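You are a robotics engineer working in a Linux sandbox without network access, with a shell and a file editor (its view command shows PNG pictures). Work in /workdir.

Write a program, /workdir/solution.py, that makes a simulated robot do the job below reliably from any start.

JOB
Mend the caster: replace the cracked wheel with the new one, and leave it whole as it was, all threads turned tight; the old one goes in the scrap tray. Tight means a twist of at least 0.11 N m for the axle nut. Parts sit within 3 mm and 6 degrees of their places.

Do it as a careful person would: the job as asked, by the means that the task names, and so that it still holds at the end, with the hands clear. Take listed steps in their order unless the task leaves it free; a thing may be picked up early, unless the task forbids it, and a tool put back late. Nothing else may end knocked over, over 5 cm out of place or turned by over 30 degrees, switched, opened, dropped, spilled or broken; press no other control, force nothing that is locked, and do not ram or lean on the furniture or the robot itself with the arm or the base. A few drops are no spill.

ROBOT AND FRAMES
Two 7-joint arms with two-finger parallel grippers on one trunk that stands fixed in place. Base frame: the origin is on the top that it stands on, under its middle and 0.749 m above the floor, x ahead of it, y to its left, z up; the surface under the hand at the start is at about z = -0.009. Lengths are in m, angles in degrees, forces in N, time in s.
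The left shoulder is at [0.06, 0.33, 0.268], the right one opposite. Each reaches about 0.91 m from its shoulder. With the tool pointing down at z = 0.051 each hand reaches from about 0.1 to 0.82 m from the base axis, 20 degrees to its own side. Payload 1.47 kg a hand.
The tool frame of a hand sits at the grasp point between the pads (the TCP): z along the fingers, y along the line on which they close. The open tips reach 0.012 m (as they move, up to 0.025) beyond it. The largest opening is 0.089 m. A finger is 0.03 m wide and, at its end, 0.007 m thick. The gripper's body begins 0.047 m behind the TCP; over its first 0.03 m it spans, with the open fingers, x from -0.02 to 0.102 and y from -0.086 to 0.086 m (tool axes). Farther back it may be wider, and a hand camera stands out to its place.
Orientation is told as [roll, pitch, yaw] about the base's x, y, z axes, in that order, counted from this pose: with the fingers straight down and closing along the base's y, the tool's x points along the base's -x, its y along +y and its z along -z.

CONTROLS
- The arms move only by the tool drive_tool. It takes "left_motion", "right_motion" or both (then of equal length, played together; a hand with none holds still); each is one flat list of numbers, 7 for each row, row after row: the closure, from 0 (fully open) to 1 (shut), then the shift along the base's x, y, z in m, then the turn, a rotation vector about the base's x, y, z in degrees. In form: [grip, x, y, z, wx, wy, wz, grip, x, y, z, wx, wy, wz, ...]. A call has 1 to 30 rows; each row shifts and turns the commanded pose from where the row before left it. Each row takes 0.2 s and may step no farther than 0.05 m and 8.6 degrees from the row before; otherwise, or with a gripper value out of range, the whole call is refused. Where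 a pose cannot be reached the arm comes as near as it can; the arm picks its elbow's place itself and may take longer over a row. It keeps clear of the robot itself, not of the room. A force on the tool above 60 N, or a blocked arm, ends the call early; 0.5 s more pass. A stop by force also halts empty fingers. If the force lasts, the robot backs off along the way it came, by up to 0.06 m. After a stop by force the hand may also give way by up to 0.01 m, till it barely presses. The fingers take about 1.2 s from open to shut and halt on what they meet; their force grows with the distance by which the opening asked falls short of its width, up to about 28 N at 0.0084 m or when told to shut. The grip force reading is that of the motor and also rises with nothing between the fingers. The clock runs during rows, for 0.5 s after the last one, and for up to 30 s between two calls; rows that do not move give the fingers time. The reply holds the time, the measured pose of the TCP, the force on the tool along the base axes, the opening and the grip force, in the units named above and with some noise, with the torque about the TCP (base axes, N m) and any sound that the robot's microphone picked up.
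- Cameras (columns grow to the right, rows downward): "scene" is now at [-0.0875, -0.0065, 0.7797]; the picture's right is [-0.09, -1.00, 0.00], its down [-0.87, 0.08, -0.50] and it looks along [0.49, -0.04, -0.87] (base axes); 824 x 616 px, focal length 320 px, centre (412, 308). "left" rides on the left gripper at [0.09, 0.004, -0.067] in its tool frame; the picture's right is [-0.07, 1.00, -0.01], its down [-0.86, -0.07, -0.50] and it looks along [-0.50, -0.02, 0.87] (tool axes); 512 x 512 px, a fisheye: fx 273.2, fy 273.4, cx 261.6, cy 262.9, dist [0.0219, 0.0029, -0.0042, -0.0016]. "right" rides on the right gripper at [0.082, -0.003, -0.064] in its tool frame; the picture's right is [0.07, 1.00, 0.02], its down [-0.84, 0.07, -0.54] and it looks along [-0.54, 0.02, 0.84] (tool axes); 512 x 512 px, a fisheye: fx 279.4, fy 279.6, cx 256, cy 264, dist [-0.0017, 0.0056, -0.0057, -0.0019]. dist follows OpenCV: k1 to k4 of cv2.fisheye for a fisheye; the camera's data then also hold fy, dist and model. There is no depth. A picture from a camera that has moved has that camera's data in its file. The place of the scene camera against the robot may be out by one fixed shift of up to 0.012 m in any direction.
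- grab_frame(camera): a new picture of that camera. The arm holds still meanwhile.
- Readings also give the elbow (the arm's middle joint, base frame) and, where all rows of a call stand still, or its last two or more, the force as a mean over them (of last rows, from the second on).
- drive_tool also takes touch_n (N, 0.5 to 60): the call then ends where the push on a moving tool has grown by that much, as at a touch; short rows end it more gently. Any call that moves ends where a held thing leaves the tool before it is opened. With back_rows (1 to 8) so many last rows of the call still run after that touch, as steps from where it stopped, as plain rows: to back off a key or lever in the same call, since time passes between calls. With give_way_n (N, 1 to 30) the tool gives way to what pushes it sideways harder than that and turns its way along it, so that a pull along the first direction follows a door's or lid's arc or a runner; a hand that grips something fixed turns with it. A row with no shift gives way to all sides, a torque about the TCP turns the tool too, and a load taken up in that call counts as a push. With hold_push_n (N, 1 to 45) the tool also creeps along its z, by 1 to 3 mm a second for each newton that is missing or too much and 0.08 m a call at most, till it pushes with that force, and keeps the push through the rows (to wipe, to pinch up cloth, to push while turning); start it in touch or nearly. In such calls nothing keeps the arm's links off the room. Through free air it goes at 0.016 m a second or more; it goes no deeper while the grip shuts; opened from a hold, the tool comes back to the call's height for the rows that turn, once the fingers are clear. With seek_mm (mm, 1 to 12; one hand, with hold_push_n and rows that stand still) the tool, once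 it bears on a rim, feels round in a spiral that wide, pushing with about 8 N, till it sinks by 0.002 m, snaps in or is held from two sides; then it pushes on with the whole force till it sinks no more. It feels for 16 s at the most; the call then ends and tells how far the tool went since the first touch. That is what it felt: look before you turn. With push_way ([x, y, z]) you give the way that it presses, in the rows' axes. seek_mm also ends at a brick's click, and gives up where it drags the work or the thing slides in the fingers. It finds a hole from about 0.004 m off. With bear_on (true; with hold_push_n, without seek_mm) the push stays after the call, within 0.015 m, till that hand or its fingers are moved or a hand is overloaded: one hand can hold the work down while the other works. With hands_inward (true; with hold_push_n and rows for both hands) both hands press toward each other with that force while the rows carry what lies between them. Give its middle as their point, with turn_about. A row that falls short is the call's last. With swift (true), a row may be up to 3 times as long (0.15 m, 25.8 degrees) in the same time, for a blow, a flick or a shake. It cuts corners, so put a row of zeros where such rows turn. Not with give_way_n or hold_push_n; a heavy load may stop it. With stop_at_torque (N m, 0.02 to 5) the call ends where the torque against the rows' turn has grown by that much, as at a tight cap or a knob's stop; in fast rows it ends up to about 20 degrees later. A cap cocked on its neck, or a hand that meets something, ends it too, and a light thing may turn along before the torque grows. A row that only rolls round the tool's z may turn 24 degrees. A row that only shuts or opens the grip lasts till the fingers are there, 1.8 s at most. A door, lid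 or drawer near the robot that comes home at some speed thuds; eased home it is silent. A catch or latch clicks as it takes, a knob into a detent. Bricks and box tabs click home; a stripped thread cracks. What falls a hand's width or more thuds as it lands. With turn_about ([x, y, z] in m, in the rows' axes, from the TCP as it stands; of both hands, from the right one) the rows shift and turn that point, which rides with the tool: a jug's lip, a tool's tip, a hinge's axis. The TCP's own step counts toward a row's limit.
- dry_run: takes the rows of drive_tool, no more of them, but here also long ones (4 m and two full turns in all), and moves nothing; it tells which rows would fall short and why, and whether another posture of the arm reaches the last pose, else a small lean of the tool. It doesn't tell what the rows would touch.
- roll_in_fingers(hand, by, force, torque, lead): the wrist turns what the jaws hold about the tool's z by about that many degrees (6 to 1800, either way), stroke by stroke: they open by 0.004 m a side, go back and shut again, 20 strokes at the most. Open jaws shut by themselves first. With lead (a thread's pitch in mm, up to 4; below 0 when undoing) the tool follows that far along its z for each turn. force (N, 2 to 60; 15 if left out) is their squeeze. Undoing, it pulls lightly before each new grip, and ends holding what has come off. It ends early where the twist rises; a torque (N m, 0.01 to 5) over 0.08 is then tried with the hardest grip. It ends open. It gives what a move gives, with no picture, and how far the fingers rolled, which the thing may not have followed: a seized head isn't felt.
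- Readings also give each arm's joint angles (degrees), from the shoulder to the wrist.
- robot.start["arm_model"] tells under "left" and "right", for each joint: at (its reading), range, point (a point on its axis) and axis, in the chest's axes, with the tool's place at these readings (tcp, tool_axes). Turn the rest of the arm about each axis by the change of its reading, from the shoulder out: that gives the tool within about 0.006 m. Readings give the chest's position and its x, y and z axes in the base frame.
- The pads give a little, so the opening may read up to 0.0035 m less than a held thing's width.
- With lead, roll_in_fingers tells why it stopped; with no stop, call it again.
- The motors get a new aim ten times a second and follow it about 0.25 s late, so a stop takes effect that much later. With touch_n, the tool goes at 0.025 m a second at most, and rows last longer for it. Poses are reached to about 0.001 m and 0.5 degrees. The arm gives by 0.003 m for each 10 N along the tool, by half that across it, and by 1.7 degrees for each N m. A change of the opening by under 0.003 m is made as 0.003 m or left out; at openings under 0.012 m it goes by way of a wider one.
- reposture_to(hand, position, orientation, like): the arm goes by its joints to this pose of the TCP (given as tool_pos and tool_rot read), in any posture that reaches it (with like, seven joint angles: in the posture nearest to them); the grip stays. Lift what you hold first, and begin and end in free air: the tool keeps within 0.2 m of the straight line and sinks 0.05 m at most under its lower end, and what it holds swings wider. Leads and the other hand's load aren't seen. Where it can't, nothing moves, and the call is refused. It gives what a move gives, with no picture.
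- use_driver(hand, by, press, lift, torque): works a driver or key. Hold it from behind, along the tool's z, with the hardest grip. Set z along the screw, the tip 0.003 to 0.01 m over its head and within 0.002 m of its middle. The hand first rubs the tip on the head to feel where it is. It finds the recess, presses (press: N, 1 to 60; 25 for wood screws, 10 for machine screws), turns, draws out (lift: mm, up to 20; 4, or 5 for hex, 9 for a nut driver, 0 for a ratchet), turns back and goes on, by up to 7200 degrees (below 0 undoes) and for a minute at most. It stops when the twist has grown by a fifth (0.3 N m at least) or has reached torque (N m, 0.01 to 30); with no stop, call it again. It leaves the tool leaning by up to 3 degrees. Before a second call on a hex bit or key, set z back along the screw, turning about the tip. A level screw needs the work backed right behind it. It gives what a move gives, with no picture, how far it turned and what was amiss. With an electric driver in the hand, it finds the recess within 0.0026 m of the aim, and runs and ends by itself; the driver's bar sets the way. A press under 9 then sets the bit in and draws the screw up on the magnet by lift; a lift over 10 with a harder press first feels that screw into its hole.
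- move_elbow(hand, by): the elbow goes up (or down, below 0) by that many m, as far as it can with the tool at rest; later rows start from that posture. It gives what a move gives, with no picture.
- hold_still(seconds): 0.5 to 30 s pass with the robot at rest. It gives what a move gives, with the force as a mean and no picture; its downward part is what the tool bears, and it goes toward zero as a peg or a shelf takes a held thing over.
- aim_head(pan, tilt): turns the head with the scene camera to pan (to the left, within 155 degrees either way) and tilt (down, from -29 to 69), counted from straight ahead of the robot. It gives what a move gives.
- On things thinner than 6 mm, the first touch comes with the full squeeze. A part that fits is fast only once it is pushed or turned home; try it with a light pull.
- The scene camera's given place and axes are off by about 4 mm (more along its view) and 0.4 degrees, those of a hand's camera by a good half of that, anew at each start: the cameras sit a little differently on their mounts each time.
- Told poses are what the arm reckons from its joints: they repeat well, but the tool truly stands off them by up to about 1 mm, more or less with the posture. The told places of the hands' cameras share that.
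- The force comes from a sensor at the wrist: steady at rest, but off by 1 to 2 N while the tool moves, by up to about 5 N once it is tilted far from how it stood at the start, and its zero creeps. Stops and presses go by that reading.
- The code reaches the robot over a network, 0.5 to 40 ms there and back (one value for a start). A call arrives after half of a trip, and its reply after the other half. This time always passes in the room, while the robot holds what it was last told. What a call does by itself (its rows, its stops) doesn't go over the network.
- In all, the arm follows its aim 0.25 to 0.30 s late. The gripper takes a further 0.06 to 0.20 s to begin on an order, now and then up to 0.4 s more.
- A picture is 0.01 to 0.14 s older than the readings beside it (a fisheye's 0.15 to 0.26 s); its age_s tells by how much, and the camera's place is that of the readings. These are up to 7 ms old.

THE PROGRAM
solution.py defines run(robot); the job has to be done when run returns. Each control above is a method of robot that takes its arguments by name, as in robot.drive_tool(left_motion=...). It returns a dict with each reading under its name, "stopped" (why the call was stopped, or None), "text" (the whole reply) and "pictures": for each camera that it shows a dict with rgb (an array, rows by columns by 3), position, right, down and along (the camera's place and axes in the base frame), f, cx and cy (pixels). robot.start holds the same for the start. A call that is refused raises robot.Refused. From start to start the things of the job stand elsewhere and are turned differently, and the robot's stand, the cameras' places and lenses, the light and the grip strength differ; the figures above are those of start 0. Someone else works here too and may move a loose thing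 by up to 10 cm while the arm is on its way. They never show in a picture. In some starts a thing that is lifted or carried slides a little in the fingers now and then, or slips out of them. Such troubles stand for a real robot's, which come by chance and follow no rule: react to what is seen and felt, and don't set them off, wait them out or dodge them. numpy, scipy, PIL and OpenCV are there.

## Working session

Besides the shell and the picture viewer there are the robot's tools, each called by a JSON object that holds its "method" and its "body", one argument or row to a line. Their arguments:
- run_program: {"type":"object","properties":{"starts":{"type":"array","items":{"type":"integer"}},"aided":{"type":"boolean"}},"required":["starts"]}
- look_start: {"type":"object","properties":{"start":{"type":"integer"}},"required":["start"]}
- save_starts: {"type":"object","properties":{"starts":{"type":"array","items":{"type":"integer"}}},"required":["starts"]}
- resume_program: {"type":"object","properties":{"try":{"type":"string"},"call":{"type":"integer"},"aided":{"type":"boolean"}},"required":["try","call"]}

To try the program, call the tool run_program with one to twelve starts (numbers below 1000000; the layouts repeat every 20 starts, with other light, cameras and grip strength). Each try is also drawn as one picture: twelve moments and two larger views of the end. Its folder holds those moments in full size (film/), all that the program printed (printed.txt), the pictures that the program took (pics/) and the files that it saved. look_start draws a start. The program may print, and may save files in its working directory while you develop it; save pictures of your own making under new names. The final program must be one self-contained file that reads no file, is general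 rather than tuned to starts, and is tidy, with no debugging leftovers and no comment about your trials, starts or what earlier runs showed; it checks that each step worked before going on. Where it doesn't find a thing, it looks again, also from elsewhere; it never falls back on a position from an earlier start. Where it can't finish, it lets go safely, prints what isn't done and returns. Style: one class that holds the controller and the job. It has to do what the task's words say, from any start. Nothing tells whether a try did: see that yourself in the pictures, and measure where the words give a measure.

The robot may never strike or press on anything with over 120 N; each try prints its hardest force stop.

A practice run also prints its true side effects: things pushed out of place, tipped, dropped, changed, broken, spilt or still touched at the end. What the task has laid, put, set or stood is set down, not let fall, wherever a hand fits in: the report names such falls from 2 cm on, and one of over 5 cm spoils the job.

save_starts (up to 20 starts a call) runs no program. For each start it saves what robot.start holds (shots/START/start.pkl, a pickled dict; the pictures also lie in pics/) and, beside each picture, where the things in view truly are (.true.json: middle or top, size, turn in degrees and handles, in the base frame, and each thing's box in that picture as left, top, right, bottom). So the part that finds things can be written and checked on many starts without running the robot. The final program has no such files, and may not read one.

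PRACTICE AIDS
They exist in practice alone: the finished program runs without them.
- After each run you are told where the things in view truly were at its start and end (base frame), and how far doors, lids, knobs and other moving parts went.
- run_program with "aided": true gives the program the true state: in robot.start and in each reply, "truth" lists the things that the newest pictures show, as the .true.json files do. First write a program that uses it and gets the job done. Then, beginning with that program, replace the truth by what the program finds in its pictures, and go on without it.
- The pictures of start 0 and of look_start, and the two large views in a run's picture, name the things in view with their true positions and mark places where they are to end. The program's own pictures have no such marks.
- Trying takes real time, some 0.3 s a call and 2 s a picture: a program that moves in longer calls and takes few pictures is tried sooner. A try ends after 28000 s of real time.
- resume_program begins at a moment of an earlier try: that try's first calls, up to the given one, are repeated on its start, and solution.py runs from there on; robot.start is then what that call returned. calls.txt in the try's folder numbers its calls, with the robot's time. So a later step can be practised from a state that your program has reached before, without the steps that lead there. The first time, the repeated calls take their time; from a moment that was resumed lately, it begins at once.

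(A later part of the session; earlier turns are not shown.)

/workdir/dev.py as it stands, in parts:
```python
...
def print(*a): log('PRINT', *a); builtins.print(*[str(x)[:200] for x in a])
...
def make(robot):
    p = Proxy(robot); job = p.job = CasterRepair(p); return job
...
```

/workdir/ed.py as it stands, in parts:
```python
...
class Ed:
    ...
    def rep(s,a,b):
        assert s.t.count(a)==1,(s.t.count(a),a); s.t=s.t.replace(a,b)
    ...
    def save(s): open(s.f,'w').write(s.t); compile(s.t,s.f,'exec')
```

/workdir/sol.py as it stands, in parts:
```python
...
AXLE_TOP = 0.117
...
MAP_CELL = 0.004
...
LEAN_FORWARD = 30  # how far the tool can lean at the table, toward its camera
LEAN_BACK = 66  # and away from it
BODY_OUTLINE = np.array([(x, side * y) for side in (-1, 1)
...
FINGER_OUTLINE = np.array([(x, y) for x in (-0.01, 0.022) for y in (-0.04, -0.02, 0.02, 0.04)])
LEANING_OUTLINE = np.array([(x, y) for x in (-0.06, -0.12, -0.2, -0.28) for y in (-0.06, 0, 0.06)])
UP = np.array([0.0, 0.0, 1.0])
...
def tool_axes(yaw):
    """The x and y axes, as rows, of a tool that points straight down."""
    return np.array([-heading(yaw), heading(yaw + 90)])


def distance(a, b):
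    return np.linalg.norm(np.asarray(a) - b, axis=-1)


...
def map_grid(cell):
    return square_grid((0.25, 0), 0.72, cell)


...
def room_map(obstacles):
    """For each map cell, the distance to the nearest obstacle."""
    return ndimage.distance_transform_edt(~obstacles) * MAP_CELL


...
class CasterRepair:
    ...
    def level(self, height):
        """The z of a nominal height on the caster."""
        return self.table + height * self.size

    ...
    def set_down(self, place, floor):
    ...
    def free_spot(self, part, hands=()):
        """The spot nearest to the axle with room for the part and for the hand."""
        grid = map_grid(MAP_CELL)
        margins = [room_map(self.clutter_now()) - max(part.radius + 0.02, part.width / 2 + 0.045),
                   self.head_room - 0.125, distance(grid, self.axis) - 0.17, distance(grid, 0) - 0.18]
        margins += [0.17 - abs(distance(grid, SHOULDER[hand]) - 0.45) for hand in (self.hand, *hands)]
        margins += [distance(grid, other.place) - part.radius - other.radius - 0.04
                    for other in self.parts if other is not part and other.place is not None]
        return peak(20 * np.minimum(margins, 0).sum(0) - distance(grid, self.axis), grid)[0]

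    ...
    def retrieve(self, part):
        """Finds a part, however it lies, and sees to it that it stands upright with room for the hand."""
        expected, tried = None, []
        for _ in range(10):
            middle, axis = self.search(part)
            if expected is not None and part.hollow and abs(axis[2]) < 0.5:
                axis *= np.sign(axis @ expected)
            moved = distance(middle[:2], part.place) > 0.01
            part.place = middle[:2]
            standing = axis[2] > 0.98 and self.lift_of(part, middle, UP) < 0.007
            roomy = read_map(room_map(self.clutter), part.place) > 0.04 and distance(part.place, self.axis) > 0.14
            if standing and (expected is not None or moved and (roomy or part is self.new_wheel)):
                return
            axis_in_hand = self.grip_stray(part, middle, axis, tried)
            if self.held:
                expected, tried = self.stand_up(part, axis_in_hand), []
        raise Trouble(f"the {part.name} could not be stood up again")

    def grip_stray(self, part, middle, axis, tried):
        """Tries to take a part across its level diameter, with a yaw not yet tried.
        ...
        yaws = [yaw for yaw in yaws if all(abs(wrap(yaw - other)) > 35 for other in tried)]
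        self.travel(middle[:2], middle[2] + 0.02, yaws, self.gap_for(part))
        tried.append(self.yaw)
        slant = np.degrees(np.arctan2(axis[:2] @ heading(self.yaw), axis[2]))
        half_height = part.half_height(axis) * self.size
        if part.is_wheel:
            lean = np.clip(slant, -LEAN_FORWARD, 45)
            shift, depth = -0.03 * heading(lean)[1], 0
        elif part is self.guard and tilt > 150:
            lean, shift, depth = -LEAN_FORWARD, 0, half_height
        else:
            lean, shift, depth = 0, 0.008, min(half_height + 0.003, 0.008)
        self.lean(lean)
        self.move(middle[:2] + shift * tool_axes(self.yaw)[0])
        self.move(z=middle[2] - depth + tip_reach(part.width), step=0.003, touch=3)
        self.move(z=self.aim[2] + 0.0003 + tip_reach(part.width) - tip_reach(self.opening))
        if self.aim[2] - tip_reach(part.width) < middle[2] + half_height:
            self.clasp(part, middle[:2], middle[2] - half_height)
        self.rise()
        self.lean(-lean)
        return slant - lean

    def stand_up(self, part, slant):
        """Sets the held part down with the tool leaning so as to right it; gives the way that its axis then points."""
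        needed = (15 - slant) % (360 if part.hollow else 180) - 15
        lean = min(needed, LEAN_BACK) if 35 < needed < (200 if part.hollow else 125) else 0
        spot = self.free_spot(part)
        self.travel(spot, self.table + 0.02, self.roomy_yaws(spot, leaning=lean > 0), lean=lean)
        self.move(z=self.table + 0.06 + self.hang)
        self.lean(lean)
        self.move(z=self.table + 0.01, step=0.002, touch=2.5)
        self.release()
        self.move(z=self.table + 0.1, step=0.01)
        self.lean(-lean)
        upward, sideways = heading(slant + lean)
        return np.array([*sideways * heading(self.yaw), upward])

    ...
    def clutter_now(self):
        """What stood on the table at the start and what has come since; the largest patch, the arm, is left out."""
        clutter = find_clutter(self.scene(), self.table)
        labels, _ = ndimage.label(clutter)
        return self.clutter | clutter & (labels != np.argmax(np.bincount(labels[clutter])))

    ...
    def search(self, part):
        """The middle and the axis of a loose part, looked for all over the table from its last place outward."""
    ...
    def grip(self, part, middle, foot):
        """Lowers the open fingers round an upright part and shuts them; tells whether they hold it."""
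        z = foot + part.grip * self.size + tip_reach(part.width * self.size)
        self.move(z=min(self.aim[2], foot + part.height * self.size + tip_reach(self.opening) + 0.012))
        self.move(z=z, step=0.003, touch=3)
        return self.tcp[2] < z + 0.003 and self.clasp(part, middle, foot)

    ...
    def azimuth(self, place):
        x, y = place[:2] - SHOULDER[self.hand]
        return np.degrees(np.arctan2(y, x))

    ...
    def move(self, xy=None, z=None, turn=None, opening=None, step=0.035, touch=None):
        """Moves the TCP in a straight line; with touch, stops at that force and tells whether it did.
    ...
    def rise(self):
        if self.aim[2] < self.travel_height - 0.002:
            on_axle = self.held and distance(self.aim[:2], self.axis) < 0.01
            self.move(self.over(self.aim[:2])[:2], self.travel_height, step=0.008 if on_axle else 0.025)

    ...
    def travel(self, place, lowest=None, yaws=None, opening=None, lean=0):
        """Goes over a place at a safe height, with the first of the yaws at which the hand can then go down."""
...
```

```bash
cd /workdir && sed -n 800,1200p sol.py; cat dev.py; cat inj.py; cat exp.py; cat mk.sh
```

```text
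        """The best place for the part within reach of the centre, and how well it fits there, from 0 to 1."""
        grid = square_grid(centre, reach + 1.1 * part.radius, cell)
        fits = []
        for height, radii in sorted(part.circles.items()):
            colours, seen = plan_view(picture, grid, self.table + height * self.size)
            fits += circle_fits(colours, seen, np.array(radii) * self.size / cell)
        score = np.exp(np.log(np.maximum(fits, 0.05)).mean(0)) * (distance(grid, centre) < reach)
        score *= part.colour(*channels(ring_mean(colours, 0.0055 / cell, 0.8 * part.radius / cell)))
        for other in self.parts:
            if other is not part and other.place is not None:
                score *= distance(grid, other.place) > 0.015
        return peak(score, grid)

    def close_look(self, part):
        """The place of the part under the hand, and the nearest yaw that lays the pads on a nut's flats."""
        self.move(z=self.table + part.height + part.radius + 0.055)
        picture = self.hand_picture()
        place, score = self.match(picture, part, self.aim[:2], 0.03, 0.0004)
        if score < (0.4 if part.colour in (black, blue) else 0.6):
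            raise NotSeen(f"the {part.name} does not stand where it was")
        if part is not self.nut:
            return place, self.yaw
        grid = square_grid(place, 0.012, 0.0004)
        slopes = gradients(plan_view(picture, grid, self.table + part.height * self.size)[0])
        slopes = slopes[abs(distance(grid, place) - 0.0087) < 0.0015]
        flat = np.angle((abs(slopes) ** 2 * np.exp(6j * np.angle(slopes))).sum(), deg=True) / 6
        return place, self.yaw + wrap(6 * (flat - 90 - self.yaw)) / 6

    def search(self, part):
        """The middle and the axis of a loose part, looked for all over the table from its last place outward."""
        grid = map_grid(MAP_CELL)
        stands = grid[(self.head_room > 0.12) & (abs(distance(grid, SHOULDER[self.hand]) - 0.49) < 0.2)
                      & (distance(grid, 0) > 0.19) & (distance(grid, SHOULDER[OTHER[self.hand]]) > 0.21)]
        unseen = np.vstack([part.place, grid[self.head_room > 0.02]])
        while len(unseen):
            centre = nearest(unseen, part.place)
            unseen = unseen[distance(unseen, centre) > 0.17]
            try:
                for reach in (0.14, 0.02):
                    middle, axis = self.find_pose(part, self.stereo_pair(nearest(stands, centre)), centre, reach)
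                    centre = middle[:2]
                return middle, axis
            except (NotSeen, OutOfReach):
                continue
        raise NotSeen(f"the {part.name} is nowhere to be seen")

    def stereo_pair(self, place):
        self.travel(place, opening=FULL_GAP)
        first = self.hand_picture()
        self.travel(place + 0.09 * unit(SHOULDER[self.hand] - place), yaws=[self.yaw])
        return first, self.hand_picture()

    def find_pose(self, part, pictures, centre, reach):
        """The middle and the axis with which a part best fits the pictures, within reach of the centre."""
        room = room_map(self.clutter)
        taken = [other.place for other in self.small_parts if other is not part and other.place is not None]

        def likelihood(middles, axes):
            """Small parts are easily mistaken, so one counts for more where it rests squarely on the bare table."""
            lift = self.lift_of(part, middles, axes)
            if part.radius > 0.02:
                return 0.8 * (lift > -0.008)
            askew = axes[:, 2] * distance(axes[:, :2], 0)
            at_rest = np.exp(-(lift / 0.007) ** 2 - (askew / 0.25) ** 2) * (read_map(room, middles[:, :2]) > 0)
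            vacant = np.all([distance(middles[:, :2], place) > 0.014 for place in (self.axis, *taken)], 0)
            return (0.72 + 0.28 * at_rest) * (lift > -0.008) * vacant

        random, count = np.random.default_rng(0), int(1.2e6 * reach)
        axes = unit(random.normal(size=(count, 3)) * random.choice([(1, 1, 0), (1, 1, 1), (1, 1, 50)], count))
        heights = self.table + part.half_height(axes) * self.size + 0.075 * random.random(count) ** 4
        middles = np.column_stack([centre + random.uniform(-reach, reach, (count, 2)), heights])
        judges = [pose_judge(picture, part, self.size) for picture in pictures]
        middle, axis, score = best_pose(judges, likelihood, middles, axes, pictures[0]["position"])
        if score < (0.52 if part.colour is steel else 0.42):
            raise NotSeen(f"the {part.name} is not to be seen here")
        pose = middle[None], axis[None]
        middle = middle - UP * min(self.lift_of(part, middle, axis), 0)
        upside_down = part.hollow and sum(judge(*pose, part.hollow) - 0.7 * judge(*pose) for judge in judges)[0] > 0
        return middle, axis * np.sign(axis[2]) * (-1 if upside_down else 1)

    def lift_of(self, part, middle, axis):
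        """How far above the table the part's lowest point is in this pose."""
        return middle[..., 2] - part.half_height(axis) * self.size - self.table

    def look_for_tray(self):
        tray = find_tray(self.scene(), self.table)
        if tray is None:
            self.travel(SHOULDER[self.hand] + [0.36, 0])
            tray = find_tray(self.scene(), self.table)
        if tray is None:
            raise Trouble("the scrap tray is not to be seen")
        return tray

    # ------------------------------------------------------------------ the hand

    def gap_for(self, part):
        return part.width * self.size + 0.016

    def set_opening(self, opening):
        self.opening = opening
        self.drive([self.row()])

    def grip(self, part, middle, foot):
        """Lowers the open fingers round an upright part and shuts them; tells whether they hold it."""
        z = foot + part.grip * self.size + tip_reach(part.width * self.size)
        self.move(z=min(self.aim[2], foot + part.height * self.size + tip_reach(self.opening) + 0.012))
        self.move(z=z, step=0.003, touch=3)
        return self.tcp[2] < z + 0.003 and self.clasp(part, middle, foot)

    def clasp(self, part, middle, foot):
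        """Shuts the fingers; tells whether they hold something of the part's width."""
        self.set_opening(0)
        if abs(self.gap - part.width * self.size) > 0.003:
            self.set_opening(self.gap_for(part))
            return False
        self.held, self.hang = part, self.tcp[2] - foot
        self.offset = tool_axes(self.yaw)[0] @ (middle - self.tcp[:2])
        return True

    def release(self, on_axle=False):
        part, self.held = self.held, None
        part.place = None if on_axle else self.tcp[:2] + self.offset * tool_axes(self.yaw)[0]
        self.set_opening(self.gap_for(part))

    def feel_height(self, lowest):
        """Lowers the finger tips till they touch, and gives the z at which they do."""
        reach = tip_reach(self.opening)
        if not self.move(z=lowest + reach, step=0.0012, touch=2.5):
            raise Trouble("the finger tips met nothing where they should")
        return self.tcp[2] - reach

    def press(self, force):
        """Presses down with the finger tips and lifts them off again; gives the robot's report of the press."""
        self.drive([self.row()] * 6, hold_push_n=force)
        report = self.reply["text"]
        self.drive([self.row((0, 0, 0.001 + 0.0001 * force))] * 3)
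        self.aim = self.tcp
        return report

    # ------------------------------------------------------------------ the arm

    @property
    def tcp(self):
        return np.array(self.reply[f"{self.hand}_tool_pos"])

    @property
    def yaw(self):
        return self.reply[f"{self.hand}_tool_rot"][2]

    @property
    def gap(self):
        return self.reply[f"{self.hand}_finger_gap"]

    @property
    def stop(self):
        return self.reply.get("stopped") or ""

    @property
    def travel_height(self):
        return max(self.table + 0.172, self.level(AXLE_TOP) + 0.015 + (self.hang if self.held else 0))

    def azimuth(self, place):
        x, y = place[:2] - SHOULDER[self.hand]
        return np.degrees(np.arctan2(y, x))

    def row(self, shift=(0, 0, 0), turn=(0, 0, 0)):
        return [np.clip(1 - self.opening / FULL_GAP, 0, 1), *shift, *turn]

    def drive(self, rows, **options):
        """Plays rows with the working hand; tells whether a touch ended them."""
        self.reply = self.robot.drive_tool(**{f"{self.hand}_motion": floats(rows)}, **options)
        touched = "as much as was asked" in self.stop
        fault = "hand out of reach" if "out of reach" in self.reply["text"] else self.stop
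        if fault and not touched and "seek_mm" not in options:
            self.reply = self.robot.hold_still(seconds=1)
            self.aim = self.tcp
            self.check_hold()
            raise Trouble(f"a move was cut short ({fault})")
        self.check_hold()
        return touched

    def check_hold(self):
        part = self.held
        if part and self.gap < part.width * self.size - 0.005:
            self.aim = self.tcp
            self.held, part.place = None, self.tcp[:2]
            self.set_opening(self.gap_for(part))
            raise Trouble(f"the {part.name} slipped out of the fingers")

    def move(self, xy=None, z=None, turn=None, opening=None, step=0.035, touch=None):
        """Moves the TCP in a straight line; with touch, stops at that force and tells whether it did.

        With a turn about the vertical, even of zero, a tool that has come to lean is set upright as well.
        """
        target = np.array([*(self.aim[:2] if xy is None else xy), self.aim[2] if z is None else z])
        shift, turns = target - self.aim, np.zeros(3)
        if turn is not None:
            roll, pitch, yaw = self.reply[f"{self.hand}_tool_rot"]
            lean = roll * heading(yaw) + pitch * heading(yaw + 90)
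            turns = np.array([*-lean * (np.linalg.norm(lean) > 0.45), turn])
        if opening is not None:
            self.opening = opening
        count = int(np.ceil(max(np.linalg.norm(shift) / step, np.linalg.norm(turns) / 8, 1)))
        for done in range(0, count, 30):
            rows = [self.row(shift / count, turns / count)] * min(30, count - done)
            if self.drive(rows, **({"touch_n": touch} if touch else {})):
                self.aim = np.array([*target[:2], self.tcp[2]])
                return True
        self.aim = target + (0.3 * (self.tcp - target) if xy is None else 0)
        return False

    def settle(self, xy):
        """Brings the TCP closely over a point. The arm leaves out tiny steps, so each one rides on a short lift."""
        for lift in (0.002, -0.002) * 3:
            error = self.tcp[:2] - xy
            if np.linalg.norm(error) < 0.0004:
                return
            self.aim[:2] = xy + 0.6 * error
            self.move(xy, self.aim[2] + lift)

    def over(self, place):
        """The point at travel height over a place, or as near to that as the stretched arm comes."""
        z, outward = self.travel_height, place - SHOULDER[self.hand]
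        limit = 0.07 + np.sqrt(0.649 ** 2 - (z - 0.021) ** 2)
        return np.array([*SHOULDER[self.hand] + outward * min(1, limit / np.linalg.norm(outward)), z])

    def rise(self):
        if self.aim[2] < self.travel_height - 0.002:
            on_axle = self.held and distance(self.aim[:2], self.axis) < 0.01
            self.move(self.over(self.aim[:2])[:2], self.travel_height, step=0.008 if on_axle else 0.025)

    def lean(self, angle):
        """Tips the tool about the line of its pads; above zero, with its upper end toward its -x."""
        count = int(np.ceil(abs(angle) / 8))
        if count:
            self.drive([self.row(turn=(*tool_axes(self.yaw)[1] * angle / count, 0))] * count)

    def travel(self, place, lowest=None, yaws=None, opening=None, lean=0):
        """Goes over a place at a safe height, with the first of the yaws at which the hand can then go down."""
        self.rise()
        if distance(place, SHOULDER[self.hand]) < FULL_REACH:
            yaws = yaws or self.roomy_yaws(place)
            legs = self.plan(place, lowest, yaws, lean)
            if legs is None:
                self.straighten()
                legs = self.plan(place, lowest, yaws, lean)
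            for stop, turn in legs or ():
                self.move(stop[:2], stop[2], turn, opening, step=0.025 if self.held else 0.035)
            if legs:
                return
        raise OutOfReach(f"the {self.hand} arm does not reach {np.round(place, 2)}")

    def plan(self, place, lowest, yaws, lean):
        """Stops and turns that lead over a place, such that the hand can then lean and sink to the lowest z."""
        start, end = self.aim, self.over(place)
        swing = wrap(self.azimuth(place) - self.azimuth(start))
        wrist = self.reply[f"{self.hand}_joint angles"][6] * SIDE[self.hand]
        for yaw in yaws:
            turn = wrap(wrist + yaw - self.yaw - swing) - wrist + swing
            tip = (*lean * heading(yaw + 90), 0)
            descent = [] if lowest is None else [self.row([*place, lowest + 0.02] - end, tip), self.row((0, 0, -0.02))]
            for stops, turns in (([end], [turn]), ([start, end], [turn, 0]), ([end, end], [0, turn])):
                rows = [self.row(leg, (0, 0, angle)) for leg, angle in zip(np.diff([start, *stops], axis=0), turns)]
                verdict = self.robot.dry_run(**{f"{self.hand}_motion": floats(rows + descent)})["text"]
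                if "every row is in reach" in verdict:
                    return list(zip(stops, turns))
        return None

    def roomy_yaws(self, place, yaws=None, leaning=False):
        """Yaws for working low over a place: first those that keep the gripper clear and need little turning."""
        room = np.clip(room_map(self.clutter) - room_map(~self.clutter), -0.015, 0.01)
        outlines = (LEANING_OUTLINE, LEANING_OUTLINE) if leaning else (BODY_OUTLINE, FINGER_OUTLINE)

        def cost(yaw):
            high, low = (place + outline @ tool_axes(yaw) for outline in outlines)
            near_tall = np.maximum(0.03 - read_map(self.head_room, high), 0).sum()
            near_axle = np.maximum(0.075 - distance(high, self.axis), 0).sum()
            return near_tall + 3 * near_axle - 0.2 * read_map(room, low).sum() + abs(wrap(yaw - self.yaw)) * 1e-5
        return sorted(self.yaw + np.arange(0, 360, 15) if yaws is None else yaws, key=cost)

    def straighten(self):
        """Gives the arm its elbow-up posture back; it drifts out of that as it works."""
        radius = np.clip(distance(self.aim[:2], SHOULDER[self.hand]), 0.26, 0.45)
        self.move(SHOULDER[self.hand] + radius * heading(self.azimuth(self.aim)), 0.4, turn=0)
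        self.fold(self.hand, -50, 0.34)
        self.move(z=self.travel_height)

    def fold(self, hand, outward, radius):
        """Holds an arm up, elbow high, turned by so many degrees to its own side."""
        azimuth, z = SIDE[hand] * outward, 0.45
        self.reply = self.robot.reposture_to(
            hand=hand, position=floats([*SHOULDER[hand] + radius * heading(azimuth), z]),
            orientation=floats([0, 0, wrap(azimuth + 180)]), like=floats(upright_joints(hand, azimuth, radius, z)))
        self.aim = self.tcp

    def draw_back(self):
        """Takes the hand up and in toward its shoulder, well clear of the work."""
        if self.aim[2] < 0.22 and self.head_room is not None:
            self.travel(SHOULDER[self.hand] + 0.34 * heading(-45 * SIDE[self.hand]))
        self.move(SHOULDER[self.hand] + 0.34 * heading(self.azimuth(self.aim)), 0.43)

    def take_up_station(self, worker):
        """Turns the other arm to the back and makes this one the working arm."""
        for self.hand in (OTHER[worker], worker):
            self.aim, self.opening = self.tcp, self.gap
            self.draw_back()
        for hand, stops, radius in ((OTHER[worker], (120, 172), 0.48), (worker, (-20,), 0.36)):
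            for outward in stops:
                self.fold(hand, outward, radius)


def run(robot):
    CasterRepair(robot).run()


# ---- development wrapper
import sys, time, traceback, builtins
_LOG = open('log.txt', 'w', buffering=1)
def log(*a): builtins.print(*a, file=_LOG)
def print(*a): log('PRINT', *a); builtins.print(*[str(x)[:200] for x in a])
def _f(v):
    if isinstance(v, Part): return v.name
    if isinstance(v, dict): return 'pic'
    if isinstance(v, (tuple, list)): return '(' + ','.join(_f(x) for x in v) + ')'
    if isinstance(v, np.ndarray): return str(np.round(v, 4).tolist()) if v.size < 9 else 'arr'
    if isinstance(v, (float, np.floating)): return '%.4f' % v
    return str(v)
class Proxy:
    def __init__(s, r): s.r = r; s.start = r.start; s.Refused = r.Refused; s.n = 0; s.job = None; s.T = {}; s.np = 0
    def __getattr__(s, name):
        def call(**kw):
            s.n += 1; L = getattr(s.r, name)(**kw); h = s.job.hand
            if name == 'dry_run':
                if 'every' not in L['text']: log('    #%d dry' % s.n, np.round(list(kw.values())[0], 3).tolist(), L['text'][:160].replace('\n', ' '))
            elif name == 'grab_frame':
                s.np += 1; log('    #%d pic %d' % (s.n, s.np), kw['camera'])
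                for t in L.get('truth') or []:
                    c = t.get('centre', t.get('top')); key = t['name']
                    if key == 'wheel bearing' and .03 < c[2] < .05 and s.job.axis is not None and distance(c[:2], s.job.axis) < .02: continue
                    v = (np.array(c), t.get('tilt', 0))
                    if key not in s.T or distance(s.T[key][0], v[0]) > .0015 or abs(v[1] - s.T[key][1]) > 2: log('      T', key, c, 'yaw', t.get('yaw'), 'tilt', t.get('tilt'), t.get('foot_top_z'))
                    s.T[key] = v
            else:
                extra = [l for l in L['text'].split('\n') if l and not l.startswith(('left_', 'right_', 'clock', 'chest', 'head', 'stopped', 'right joints', 'left joints', 'left\'s', 'right\'s'))]
                opt = {k: v for k, v in kw.items() if k in ('touch_n', 'hold_push_n', 'seek_mm', 'by', 'give_way_n')}
                log('    #%d' % s.n, name[:5], opt or '', 't', L['clock'], L[h + '_tool_pos'], L[h + '_tool_rot'], 'F', L[h + '_wrist_force'], 'M', L[h + '_moment'], 'g', L[h + '_finger_gap'], (L['stopped'] or '').replace('the force on the tool changed by as much as was asked', 'TOUCH').split('; the commanded')[0], extra or '')
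            return L
        return call
def _trace(name):
    f = getattr(CasterRepair, name)
    def g(self, *a, **k):
        log('>', name, _f(a))
        r = f(self, *a, **k)
        if r is not None: log('<', name, _f(r))
        return r
    setattr(CasterRepair, name, g)
for _n in 'survey measure_caster take_off scrap fit recover grip slip_on is_home park set_down pick_up hand_over free_spot match close_look search look_for_tray feel_height tighten unscrew retrieve grip_stray stand_up find_pose straighten'.split():
    if hasattr(CasterRepair, _n): _trace(_n)
def make(robot):
    p = Proxy(robot); job = p.job = CasterRepair(p); return job
def state(job): log('STATE', 'table', _f(job.table), 'size', _f(job.size), 'axis', _f(job.axis), 'scene', _f(job.scene_error), 'cam', _f(job.camera_errors[job.hand]))
def run(robot):
    job = make(robot)
    try: job.run()
    except Exception: print(traceback.format_exc()[-200:]); log(traceback.format_exc())
    state(job); builtins.print('t', job.reply['clock'])
_travel = CasterRepair.travel
def travel(self, *a, **k):
    r = _travel(self, *a, **k)
    if self.held and 'truth' in self.robot.start:
        for t in self.robot.grab_frame(camera=self.hand).get('truth') or []:
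            if 'centre' in t and distance(t['centre'], self.tcp) < .045 and self.held.name in t['name']:
                d = tool_axes(self.yaw) @ (t['centre'][:2] - self.tcp[:2])
                log('HELD', self.held.name, 'dx %.1f dy %.1f dz %.1f' % ((d[0] - self.offset) * 1000, d[1] * 1000, (t['centre'][2] - self.held.height * self.size / 2 - self.tcp[2] + self.hang) * 1000), 'tilt', t['tilt'])
    return r
CasterRepair.travel = travel

# ---- fault injection
_rng=None; DROPS=set()
_drive = CasterRepair.drive
def drive(self, rows, **options):
    p=self.held
    if p and p.name in DROPS and not options and np.hypot(*rows[0][1:3])>.004 and len(rows)>3:
        DROPS.discard(p.name); k=int(_rng.integers(len(rows)//3,len(rows))); log('INJECT',p.name,k,len(rows))
        rows=[list(r) for r in rows[:k+2]]
        for r in rows[k:]: r[0]=1-self.gap_for(p)/FULL_GAP
        self.robot.drive_tool(**{self.hand+'_motion':floats(rows)}); rows=[self.row()]
    return _drive(self, rows, **options)
CasterRepair.drive = drive

def run(robot):
    j=make(robot); j.table=-.0088; j.size=1.0; j.axis=np.array([.264,-.085]); j.head_room=np.ones((361,361)); j.clutter=np.zeros((361,361),bool); j.clutter[0,0]=1
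    G=j.guard; G.place=np.array([.463,.112]); j.free_spot=lambda p: np.array([.36,.36]); exp=None
    j.travel(G.place,0.02,[15],opening=.066); j.grip(G,G.place,j.table); j.set_down(j.free_spot(G),j.table)
    j.roomy_yaws=lambda place,yaws=None,leaning=False: [90] if leaning else [-90]
    for lean in (60,80,75,80,72,80,78,60):
        globals()['LEAN_BACK']=lean
        try:
            m,a=j.search(G); G.place=m[:2]; z=a[2]
            if a[2]>.9: a=-a
            s=j.grip_stray(G,m,a,[])
            if j.held: j.stand_up(G,s)
            print(lean,'%.1f'%z,[t['tilt'] for t in j.robot.grab_frame(camera='left')['truth'] if 'guard' in t['name']])
        except Trouble as ex: print(lean,ex); j.rise(); j.move(turn=0)
_rel=CasterRepair.release
def release(self,*a,**k):
    self.robot.grab_frame(camera='scene'); self.robot.grab_frame(camera='left'); _rel(self,*a,**k); self.robot.grab_frame(camera='left')
CasterRepair.release=release
mk () 
{ 
    cat sol.py dev.py inj.py exp.py | sed "s/if self.held and 'truth' in self.robot.start:/if False:/" > solution.py;
    python3 -c "import solution"
}
mk
```

```bash
cd /workdir && cat ed.py && cat > /tmp/e.py <<'EOF'
from ed import *
e=Ed()
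e.rep("taken = [other.place for other in self.small_parts if other is not part and other.place is not None]",
      "taken = [other.place for other in self.parts if other is not part and other.place is not None]")
e.save()
EOF
PYTHONPATH=. python3 /tmp/e.py && cat sol.py dev.py | sed "s/if self.held and 'truth' in self.robot.start:/if False:/" > solution.py && python3 -c "import solution" && ls runs | tail -3
```

```text
import re
class Ed:
    def __init__(s,f='sol.py'): s.f=f; s.t=open(f).read()
    def rep(s,a,b):
        assert s.t.count(a)==1,(s.t.count(a),a); s.t=s.t.replace(a,b)
    def meth(s,name,new,ind='    '):
        m=re.search(r'^%sdef %s\(.*?\n(?=\n+%s\S|\n+\S)'%(ind,name,ind),s.t,re.S|re.M); assert m,name
        s.t=s.t[:m.start()]+new.strip('\n')+'\n'+s.t[m.end():] if new else s.t[:m.start()]+s.t[m.end():].lstrip('\n')
    def save(s): open(s.f,'w').write(s.t); compile(s.t,s.f,'exec')
021_start60
022_start60
023_start60
```

{"method": "run_program", "body": {
  "starts": [100,101,102,103,104,105,106,107,108,109],
  "aided": true
}}

```text
start 100: the program ran to its end; ended at 739 s after 334 calls; force stops 0; side effects: none; picture: runs/024_start100/film.png
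truly, at the start (base frame, m): new wheel middle [0.055, -0.145, 0.006], turned 89.0 degrees; thread guard middle [0.264, -0.085, 0.068], turned -86.0 degrees; thick washer middle [0.264, -0.085, 0.085], turned -86.0 degrees; axle nut middle [0.264, -0.085, 0.093], turned -86.0 degrees; axle cap middle [0.264, -0.085, 0.108], turned -86.0 degrees; cracked wheel middle [0.264, -0.085, 0.046], turned -86.0 degrees; scrap top [0.272, 0.121, -0.005], turned -87.0 degrees; caster leaflet middle [0.511, -0.347, 0.123], turned -80.0 degrees; scrap tray middle [0.272, 0.121, 0.009], turned -87.0 degrees; duct tape middle [0.558, 0.083, 0.014], turned -82.0 degrees; washer rest middle [0.253, -0.396, -0.002], turned -27.0 degrees
truly, at the end (base frame, m): new wheel middle [0.264, -0.085, 0.046], turned -31.0 degrees; thread guard middle [0.264, -0.086, 0.068], turned -86.0 degrees; axle spacer middle [0.264, -0.086, 0.078], turned -86.0 degrees; thick washer middle [0.264, -0.085, 0.085], turned -86.0 degrees; axle nut middle [0.264, -0.085, 0.093], turned -25.0 degrees; axle cap middle [0.264, -0.085, 0.108], turned -77.0 degrees; cracked wheel middle [0.275, 0.123, 0.01], turned -86.0 degrees; scrap top [0.272, 0.121, -0.005], turned -87.0 degrees; scrap tray middle [0.272, 0.121, 0.009], turned -87.0 degrees
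The caster is mended and the cracked wheel lies in the scrap tray.
t 739.1

start 101: the program ran to its end; ended at 860 s after 417 calls; force stops 0; side effects: none; picture: runs/024_start101/film.png
truly, at the start (base frame, m): new wheel middle [0.224, -0.172, 0.015], turned 164.0 degrees; thread guard middle [0.307, -0.015, 0.077], turned -94.0 degrees; thick washer middle [0.307, -0.015, 0.094], turned -94.0 degrees; axle nut middle [0.307, -0.015, 0.102], turned -94.0 degrees; axle cap middle [0.307, -0.015, 0.117], turned -94.0 degrees; cracked wheel middle [0.307, -0.015, 0.055], turned -94.0 degrees; scrap top [0.339, 0.185, 0.004], turned -94.0 degrees; caster leaflet middle [0.522, -0.348, 0.129], turned -107.0 degrees; scrap tray middle [0.339, 0.185, 0.018], turned -94.0 degrees; duct tape middle [0.631, 0.178, 0.023], turned -81.0 degrees; washer rest middle [0.267, -0.37, 0.007], turned -46.0 degrees
truly, at the end (base frame, m): new wheel middle [0.308, -0.015, 0.055], turned 164.0 degrees; thread guard middle [0.307, -0.015, 0.077], turned 162.0 degrees; thick washer middle [0.307, -0.015, 0.094], turned -93.0 degrees; axle cap middle [0.307, -0.015, 0.117], turned -140.0 degrees; cracked wheel middle [0.337, 0.19, 0.019], turned -94.0 degrees; scrap top [0.34, 0.185, 0.004], turned -94.0 degrees; scrap tray middle [0.34, 0.185, 0.018], turned -94.0 degrees
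Trying again to take off the bearing: the bearing slipped out of the fingers.
The caster is mended and the cracked wheel lies in the scrap tray.
t 860.4

start 102: the program ran to its end; ended at 792 s after 370 calls; force stops 0; side effects: none; picture: runs/024_start102/film.png
truly, at the start (base frame, m): 
truly, at the end (base frame, m): new wheel middle [0.223, -0.14, 0.047], turned 90.0 degrees; thread guard middle [0.223, -0.14, 0.07], turned -173.0 degrees; thick washer middle [0.223, -0.14, 0.086], turned -85.0 degrees; axle cap middle [0.222, -0.14, 0.109], turned -83.0 degrees; cracked wheel middle [0.223, 0.11, 0.012], turned -85.0 degrees; scrap top [0.22, 0.105, -0.004], turned -81.0 degrees; scrap tray middle [0.22, 0.105, 0.01], turned -81.0 degrees
The caster is mended and the cracked wheel lies in the scrap tray.
t 791.5

start 103: the program ran to its end; ended at 828 s after 340 calls; force stops 0; side effects: none; picture: runs/024_start103/film.png
truly, at the start (base frame, m): new wheel middle [-0.011, -0.178, 0.005], turned -75.0 degrees; thread guard middle [0.188, -0.118, 0.066], turned -95.0 degrees; thick washer middle [0.188, -0.118, 0.083], turned -95.0 degrees; axle nut middle [0.188, -0.118, 0.091], turned -95.0 degrees; axle cap middle [0.188, -0.118, 0.105], turned -95.0 degrees; cracked wheel middle [0.188, -0.118, 0.045], turned -95.0 degrees; scrap top [0.237, 0.103, -0.006], turned -88.0 degrees; caster leaflet middle [0.402, -0.433, 0.115], turned -80.0 degrees; duct tape middle [0.514, 0.047, 0.015], turned -123.0 degrees; scrap tray middle [0.237, 0.103, 0.008], turned -88.0 degrees; rubber mallet middle [0.538, 0.371, 0.019], turned -72.0 degrees; washer rest middle [0.173, -0.493, -0.002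], turned -150.0 degrees
truly, at the end (base frame, m): new wheel middle [0.188, -0.119, 0.045], turned 90.0 degrees; thread guard middle [0.188, -0.118, 0.066], turned -110.0 degrees; thick washer middle [0.188, -0.118, 0.083], turned -94.0 degrees; axle cap middle [0.188, -0.118, 0.105], turned -52.0 degrees; cracked wheel middle [0.24, 0.105, 0.01], turned -95.0 degrees; scrap top [0.237, 0.103, -0.006], turned -88.0 degrees; scrap tray middle [0.237, 0.103, 0.008], turned -88.0 degrees
The caster is mended and the cracked wheel lies in the scrap tray.
t 827.6

start 104: the program ran to its end; ended at 979 s after 451 calls; force stops 0; side effects: none; picture: runs/024_start104/film.png
truly, at the start (base frame, m): new wheel middle [0.18, -0.182, 0.014], turned -93.0 degrees; thread guard middle [0.286, -0.129, 0.073], turned -95.0 degrees; thick washer middle [0.286, -0.129, 0.089], turned -95.0 degrees; axle nut middle [0.286, -0.129, 0.097], turned -95.0 degrees; axle cap middle [0.286, -0.129, 0.111], turned -95.0 degrees; cracked wheel middle [0.286, -0.129, 0.052], turned -95.0 degrees; scrap top [0.332, 0.077, 0.003], turned -87.0 degrees; caster leaflet middle [0.469, -0.465, 0.133], turned -93.0 degrees; scrap tray middle [0.332, 0.077, 0.015], turned -87.0 degrees; washer rest middle [0.218, -0.467, 0.007], turned -45.0 degrees
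truly, at the end (base frame, m): new wheel middle [0.287, -0.128, 0.052], turned 27.0 degrees; thread guard middle [0.287, -0.129, 0.073], turned 175.0 degrees; thick washer middle [0.286, -0.129, 0.089], turned -144.0 degrees; axle cap middle [0.286, -0.129, 0.111], turned -91.0 degrees; cracked wheel middle [0.329, 0.08, 0.018], turned -95.0 degrees; scrap top [0.332, 0.077, 0.003], turned -87.0 degrees; scrap tray middle [0.332, 0.077, 0.016], turned -87.0 degrees
Trying again to take off the bearing: the bearing slipped out of the fingers.
Trying again to fit the nut: the fingers missed the nut.
The caster is mended and the cracked wheel lies in the scrap tray.
t 979.2

start 105: the program ran to its end; ended at 917 s after 390 calls; force stops 0; side effects: none; picture: runs/024_start105/film.png
truly, at the start (base frame, m): new wheel middle [0.261, -0.319, 0.008], turned -22.0 degrees; thread guard middle [0.256, -0.128, 0.068], turned -87.0 degrees; thick washer middle [0.256, -0.128, 0.084], turned -87.0 degrees; axle nut middle [0.256, -0.128, 0.092], turned -87.0 degrees; axle cap middle [0.256, -0.128, 0.107], turned -87.0 degrees; cracked wheel middle [0.256, -0.128, 0.047], turned -87.0 degrees; scrap top [0.272, 0.103, -0.003], turned -89.0 degrees; duct tape middle [0.542, 0.068, 0.018], turned -119.0 degrees; scrap tray middle [0.272, 0.103, 0.01], turned -89.0 degrees; rubber mallet middle [0.51, 0.379, 0.02], turned -130.0 degrees; caster leaflet middle [0.565, -0.347, 0.123], turned -90.0 degrees
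truly, at the end (base frame, m): new wheel middle [0.256, -0.128, 0.047], turned -99.0 degrees; thread guard middle [0.256, -0.129, 0.068], turned -111.0 degrees; thick washer middle [0.256, -0.128, 0.084], turned 140.0 degrees; axle cap middle [0.256, -0.128, 0.107], turned -91.0 degrees; cracked wheel middle [0.272, 0.105, 0.012], turned -90.0 degrees; scrap top [0.273, 0.103, -0.003], turned -89.0 degrees; scrap tray middle [0.273, 0.103, 0.01], turned -89.0 degrees
Trying again to take off the washer: the washer slipped out of the fingers.
The caster is mended and the cracked wheel lies in the scrap tray.
t 917.3

start 106: the program ran to its end; ended at 768 s after 341 calls; force stops 0; side effects: none; picture: runs/024_start106/film.png
truly, at the start (base frame, m): new wheel middle [0.317, -0.238, 0.011], turned 97.0 degrees; thread guard middle [0.298, -0.031, 0.074], turned -92.0 degrees; thick washer middle [0.298, -0.031, 0.09], turned -92.0 degrees; axle nut middle [0.298, -0.031, 0.098], turned -92.0 degrees; axle cap middle [0.298, -0.031, 0.114], turned -92.0 degrees; cracked wheel middle [0.298, -0.031, 0.051], turned -92.0 degrees; scrap top [0.33, 0.196, -0.001], turned -96.0 degrees; caster leaflet middle [0.538, -0.297, 0.124], turned -101.0 degrees; scrap tray middle [0.33, 0.196, 0.012], turned -96.0 degrees; washer rest middle [0.325, -0.416, 0.002], turned 72.0 degrees; duct tape middle [0.63, 0.112, 0.019], turned -66.0 degrees; rubber mallet middle [0.63, 0.428, 0.024], turned -116.0 degrees
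truly, at the end (base frame, m): new wheel middle [0.298, -0.031, 0.051], turned 111.0 degrees; thread guard middle [0.298, -0.031, 0.074], turned -92.0 degrees; thick washer middle [0.298, -0.03, 0.09], turned -116.0 degrees; axle cap middle [0.298, -0.031, 0.114], turned -126.0 degrees; cracked wheel middle [0.329, 0.199, 0.015], turned -92.0 degrees; scrap top [0.33, 0.196, -0.001], turned -96.0 degrees; scrap tray middle [0.33, 0.196, 0.012], turned -96.0 degrees
The caster is mended and the cracked wheel lies in the scrap tray.
t 768.1

start 107: the program ran to its end; ended at 1211 s after 602 calls; force stops 0; side effects: none; picture: runs/024_start107/film.png
truly, at the start (base frame, m): new wheel middle [0.153, -0.206, 0.006], turned -85.0 degrees; thread guard middle [0.305, -0.088, 0.067], turned -96.0 degrees; thick washer middle [0.305, -0.088, 0.083], turned -96.0 degrees; axle nut middle [0.305, -0.088, 0.091], turned -96.0 degrees; axle cap middle [0.305, -0.088, 0.106], turned -96.0 degrees; cracked wheel middle [0.305, -0.088, 0.045], turned -96.0 degrees; scrap top [0.357, 0.129, -0.005], turned -109.0 degrees; caster leaflet middle [0.537, -0.314, 0.125], turned -96.0 degrees; scrap tray middle [0.357, 0.129, 0.008], turned -109.0 degrees; rubber mallet middle [0.645, 0.349, 0.02], turned -132.0 degrees; washer rest middle [0.247, -0.433, -0.001], turned -89.0 degrees; duct tape middle [0.641, 0.044, 0.016], turned 86.0 degrees
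truly, at the end (base frame, m): new wheel middle [0.305, -0.089, 0.045], turned 156.0 degrees; thread guard middle [0.305, -0.088, 0.067], turned -99.0 degrees; axle spacer middle [0.305, -0.088, 0.077], turned -99.0 degrees; thick washer middle [0.305, -0.088, 0.083], turned 61.0 degrees; axle cap middle [0.305, -0.088, 0.106], turned -70.0 degrees; cracked wheel middle [0.358, 0.131, 0.01], turned -96.0 degrees; scrap top [0.357, 0.129, -0.005], turned -109.0 degrees; scrap tray middle [0.357, 0.129, 0.008], turned -109.0 degrees
Trying again to fit the washer: the washer slipped out of the fingers.
Trying again to fit the nut: the nut does not stand where it was.
The caster is mended and the cracked wheel lies in the scrap tray.
t 1211.0

start 108: the program ran to its end; ended at 795 s after 332 calls; force stops 0; side effects: none; picture: runs/024_start108/film.png
truly, at the start (base frame, m): new wheel middle [0.327, -0.329, 0.01], turned 86.0 degrees; thread guard middle [0.295, -0.138, 0.07], turned -85.0 degrees; axle spacer middle [0.295, -0.138, 0.08], turned -85.0 degrees; thick washer middle [0.295, -0.138, 0.086], turned -85.0 degrees; axle nut middle [0.295, -0.138, 0.094], turned -85.0 degrees; axle cap middle [0.295, -0.138, 0.109], turned -85.0 degrees; cracked wheel middle [0.295, -0.138, 0.048], turned -85.0 degrees; scrap top [0.303, 0.092, -0.002], turned -88.0 degrees; washer rest middle [0.289, -0.521, 0.002], turned -32.0 degrees; duct tape middle [0.625, 0.119, 0.019], turned -103.0 degrees; scrap tray middle [0.303, 0.092, 0.011], turned -88.0 degrees; rubber mallet middle [0.532, 0.338, 0.023], turned -121.0 degrees
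truly, at the end (base frame, m): new wheel middle [0.295, -0.138, 0.048], turned 85.0 degrees; thread guard middle [0.295, -0.138, 0.07], turned -83.0 degrees; thick washer middle [0.294, -0.138, 0.086], turned -86.0 degrees; axle cap middle [0.295, -0.138, 0.109], turned -96.0 degrees; cracked wheel middle [0.301, 0.095, 0.013], turned -85.0 degrees; scrap top [0.303, 0.092, -0.002], turned -88.0 degrees; scrap tray middle [0.303, 0.092, 0.011], turned -88.0 degrees
The caster is mended and the cracked wheel lies in the scrap tray.
t 795.0

start 109: the program ran to its end; ended at 868 s after 344 calls; force stops 0; side effects: none; picture: runs/024_start109/film.png
truly, at the start (base frame, m): new wheel middle [0.188, -0.21, 0.014], turned 163.0 degrees; thread guard middle [0.222, -0.054, 0.076], turned -96.0 degrees; thick washer middle [0.222, -0.054, 0.093], turned -96.0 degrees; axle nut middle [0.222, -0.054, 0.101], turned -96.0 degrees; axle cap middle [0.222, -0.054, 0.116], turned -96.0 degrees; cracked wheel middle [0.222, -0.054, 0.054], turned -96.0 degrees; scrap top [0.271, 0.154, 0.003], turned -95.0 degrees; caster leaflet middle [0.475, -0.322, 0.141], turned -103.0 degrees; scrap tray middle [0.271, 0.154, 0.016], turned -95.0 degrees; duct tape middle [0.569, 0.078, 0.025], turned -111.0 degrees; rubber mallet middle [0.569, 0.355, 0.027], turned -70.0 degrees; washer rest middle [0.208, -0.403, 0.006], turned 113.0 degrees
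truly, at the end (base frame, m): new wheel middle [0.222, -0.054, 0.054], turned 73.0 degrees; thread guard middle [0.221, -0.054, 0.076], turned -97.0 degrees; axle spacer middle [0.222, -0.054, 0.086], turned -8.0 degrees; thick washer middle [0.222, -0.054, 0.093], turned -100.0 degrees; axle nut middle [0.222, -0.054, 0.101], turned 17.0 degrees; axle cap middle [0.222, -0.054, 0.116], turned 170.0 degrees; cracked wheel middle [0.266, 0.158, 0.018], turned -96.0 degrees; scrap top [0.271, 0.154, 0.003], turned -95.0 degrees; scrap tray middle [0.271, 0.154, 0.016], turned -95.0 degrees
The caster is mended and the cracked wheel lies in the scrap tray.
t 867.7
```

```bash
cd /workdir && cp sol.py sol_v2.py && cat > /tmp/e.py <<'EOF'
from ed import *
e=Ed()
e.rep("LEAN_BACK = 66 ","LEAN_BACK = 60 ")
e.rep("""            axis_in_hand = self.grip_stray(part, middle, axis, tried)
            if self.held:
                expected, tried = self.stand_up(part, axis_in_hand), []
""","""            slant = self.grip_stray(part, middle, axis, tried)
            if self.held and part is self.guard and abs(slant) > 140:
                slant = self.swivel_guard()
            if self.held:
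                expected, tried = self.stand_up(part, slant), []
""")
e.rep("""        elif part is self.guard and tilt > 150:
            lean, shift, depth = -LEAN_FORWARD, 0, half_height
        else:
            lean, shift, depth = 0, 0.008, min(half_height + 0.003, 0.008)
""","""        else:
            lean, shift, depth = 0, 0.008 * (part is not self.guard), min(half_height + 0.003, 0.008)
""")
e.rep('''    def stand_up(self, part, slant):
''','''    def swivel_guard(self):
        """Lowers one side of the overturned guard onto the axle's end, which turns it between the pads.

        Gives the slant that its axis then has in the hand.
        """
        on_the_end = self.level(AXLE_TOP) + self.hang
        self.travel(self.axis - 0.0215 * tool_axes(self.work_yaw)[0], on_the_end, [self.work_yaw])
        self.move(z=on_the_end - 0.025, step=0.002, touch=35)
        self.rise()
        return 180 + 60

    def stand_up(self, part, slant):
''')
e.rep("""        margins = [room_map(self.clutter_now()) - max(part.radius + 0.02, part.width / 2 + 0.045),
""","""        margins = [room_map(self.clutter_now()) - max(part.radius + 0.02, part.width / 2 + 0.045),
""")
e.rep("""        room = np.clip(room_map(self.clutter) - room_map(~self.clutter), -0.015, 0.01)
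""","""        obstacles = self.clutter.copy()
        for part in self.parts:
            if part.place is not None and distance(part.place, place) > 0.02:
                obstacles |= distance(map_grid(MAP_CELL), part.place) < part.radius + 0.005
        room = np.clip(room_map(obstacles) - room_map(~obstacles), -0.015, 0.01)
""")
e.rep("for x in (-0.06, -0.12, -0.2, -0.28) for y in (-0.06, 0, 0.06)])","for x in (-0.05, -0.08, -0.12, -0.2, -0.28) for y in (-0.05, 0, 0.05)])")
e.save()
EOF
PYTHONPATH=. python3 /tmp/e.py
cat > exp.py <<'EOF'

def run(robot):
    j=make(robot); j.table=-.0088; j.size=1.0; j.axis=np.array([.264,-.085]); j.head_room=np.ones((361,361)); j.clutter=np.zeros((361,361),bool); j.clutter[0,0]=1
    j.work_yaw=j.azimuth(j.axis)+180
    G=j.guard; G.place=np.array([.463,.112]); j.free_spot=lambda p: np.array([.36,.36]); exp=None
    j.travel(G.place,0.02,[15],opening=.066); j.grip(G,G.place,j.table); j.set_down(j.free_spot(G),j.table)
    j.roomy_yaws=lambda place,yaws=None,leaning=False: [90] if leaning else [-90]
    for lean in range(6):
        try:
            m,a=j.search(G); G.place=m[:2]; z=a[2]
            if a[2]>.9: a=-a
            s=j.grip_stray(G,m,a,[])
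            s=j.swivel_guard()
            tl=[t['tilt'] for t in j.robot.grab_frame(camera='left')['truth'] if 'guard' in t['name']]
            if j.held: j.stand_up(G,s)
            print(lean,'%.1f'%z,tl,[t['tilt'] for t in j.robot.grab_frame(camera='left')['truth'] if 'guard' in t['name']])
        except Trouble as ex: print(lean,ex); j.rise(); j.move(turn=0)
EOF
bash mk.sh; head -5 runs/023_start60/log.txt | cut -c1-200; ls runs/023_start60; head -3 runs/023_start60/calls.txt | cut -c1-200;  grep -n "resum" -r runs/023_start60/*.txt | head
```

```text
    #2 drive  t 935.9 [0.4631, 0.1126, 0.1637] [0.0, 0.0, 15.0] F [0.7, -0.7, -0.4] M [0.11, 0.11, -0.03] g 0.0661  
> grip (guard,[0.463, 0.112],-0.0088)
    #3 drive  t 937.2 [0.4628, 0.1129, 0.0339] [0.0, 0.1, 15.0] F [0.3, -0.9, -0.2] M [0.12, 0.05, -0.03] g 0.0661  
    #4 drive {'touch_n': 3} t 939.2 [0.4633, 0.1125, 0.0148] [0.0, 0.0, 15.1] F [0.3, -1.0, -0.1] M [0.15, 0.04, -0.03] g 0.0661  
    #5 drive  t 941.1 [0.4632, 0.1126, 0.015] [0.0, 0.0, 15.1] F [0.1, -0.9, 0.2] M [0.15, 0.02, -0.03] g 0.054  
calls.txt
film
film.png
log.txt
pics
printed.txt
solution.py
1 1.2 s drive_tool
2 2.8 s drive_tool
3 7.2 s reposture_to
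```

```bash
cd /workdir && grep -n -B4 -A2 " 935.9 s" runs/023_start60/calls.txt; grep -c . runs/019_start60/calls.txt;  grep -E " 93[0-9]\.[0-9] s" runs/019_start60/calls.txt
```

```text
611-611 928.9 s dry_run
612-612 930.8 s drive_tool
613-613 931.9 s hold_still
614-614 931.9 s dry_run
615:615 935.9 s drive_tool
616-616 937.2 s drive_tool
617-617 939.2 s drive_tool
907
612 930.8 s drive_tool
613 931.9 s hold_still
614 931.9 s grab_frame
615 932.7 s dry_run
616 934.7 s drive_tool
617 936.2 s drive_tool
618 937.0 s drive_tool
```

{"method": "resume_program", "body": {
  "try": "019_start60",
  "call": 613,
  "aided": true
}}

```text
start 60: the program crashed; ended at 950 s after 11 calls; force stops 0; side effects: none; picture: runs/025_start60/film.png
truly, at the start (base frame, m): new wheel middle [0.055, -0.145, 0.006], turned 89.0 degrees; thread guard middle [0.264, -0.085, 0.068], turned -86.0 degrees; axle spacer middle [0.264, -0.085, 0.078], turned -86.0 degrees; thick washer middle [0.264, -0.085, 0.085], turned -86.0 degrees; axle nut middle [0.264, -0.085, 0.093], turned -86.0 degrees; axle cap middle [0.264, -0.085, 0.108], turned -86.0 degrees; cracked wheel middle [0.264, -0.085, 0.046], turned -86.0 degrees; scrap top [0.272, 0.121, -0.005], turned -87.0 degrees; duct tape middle [0.558, 0.083, 0.014], turned -82.0 degrees; scrap tray middle [0.272, 0.121, 0.009], turned -87.0 degrees; caster leaflet middle [0.511, -0.347, 0.123], turned -80.0 degrees; rubber mallet middle [0.533, 0.447, 0.018], turned -59.0 degrees; washer rest middle [0.253, -0.396, -0.002], turned -27.0 degrees
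truly, at the end (base frame, m): new wheel middle [0.055, -0.145, 0.006], turned 89.0 degrees; wheel bearing middle [0.264, -0.085, 0.062], turned -86.0 degrees; thread guard middle [0.324, 0.396, -0.004], turned -135.0 degrees; axle spacer middle [0.447, 0.072, -0.005], turned 99.0 degrees; thick washer middle [0.259, -0.256, -0.007], turned 66.0 degrees; axle nut middle [0.426, 0.008, -0.004], turned 53.0 degrees; axle cap middle [0.343, 0.057, 0.003], turned 128.0 degrees; cracked wheel middle [0.264, -0.085, 0.046], turned -86.0 degrees; scrap top [0.273, 0.129, -0.005], turned -88.0 degrees; rubber mallet middle [0.533, 0.447, 0.018], turned -59.0 degrees; scrap tray middle [0.273, 0.129, 0.009], turned -88.0 degrees; duct tape middle [0.558, 0.083, 0.014], turned -82.0 degrees
Traceback (most recent call last):
  File "solution.py", line 1209, in run
    j.travel(G.place,0.02,[15],opening=.066); j.grip(G,G.place,j.table); j.set_down(j.free_spot(G),j.table)
                                                                         ~~~~~~~~~~^^^^^^^^^^^^^^^^^^^^^^^^
  File "solution.py", line 1167, in g
    r = f(self, *a, **k)
  File "solution.py", line 629, in set_down
    self.move(z=floor + self.hang + 0.05)
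    ~~~~~~~~~^^^^^^^^^^^^^^^^^^^^^^^^^^^^
  File "solution.py", line 1016, in move
    if self.drive(rows, **({"touch_n": touch} if touch else {})):
       ~~~~~~~~~~^^^^^^^^^^^^^^^^^^^^^^^^^^^^^^^^^^^^^^^^^^^^^^^
  File "solution.py", line 1202, in drive
    return _drive(self, rows, **options)
  File "solution.py", line 987, in drive
    self.check_hold()
    ~~~~~~~~~~~~~~~^^
  File "solution.py", line 998, in check_hold
    raise Trouble(f"the {part.name} slipped out of the fingers")
<run_path>.Trouble: the guard slipped out of the fingers
```

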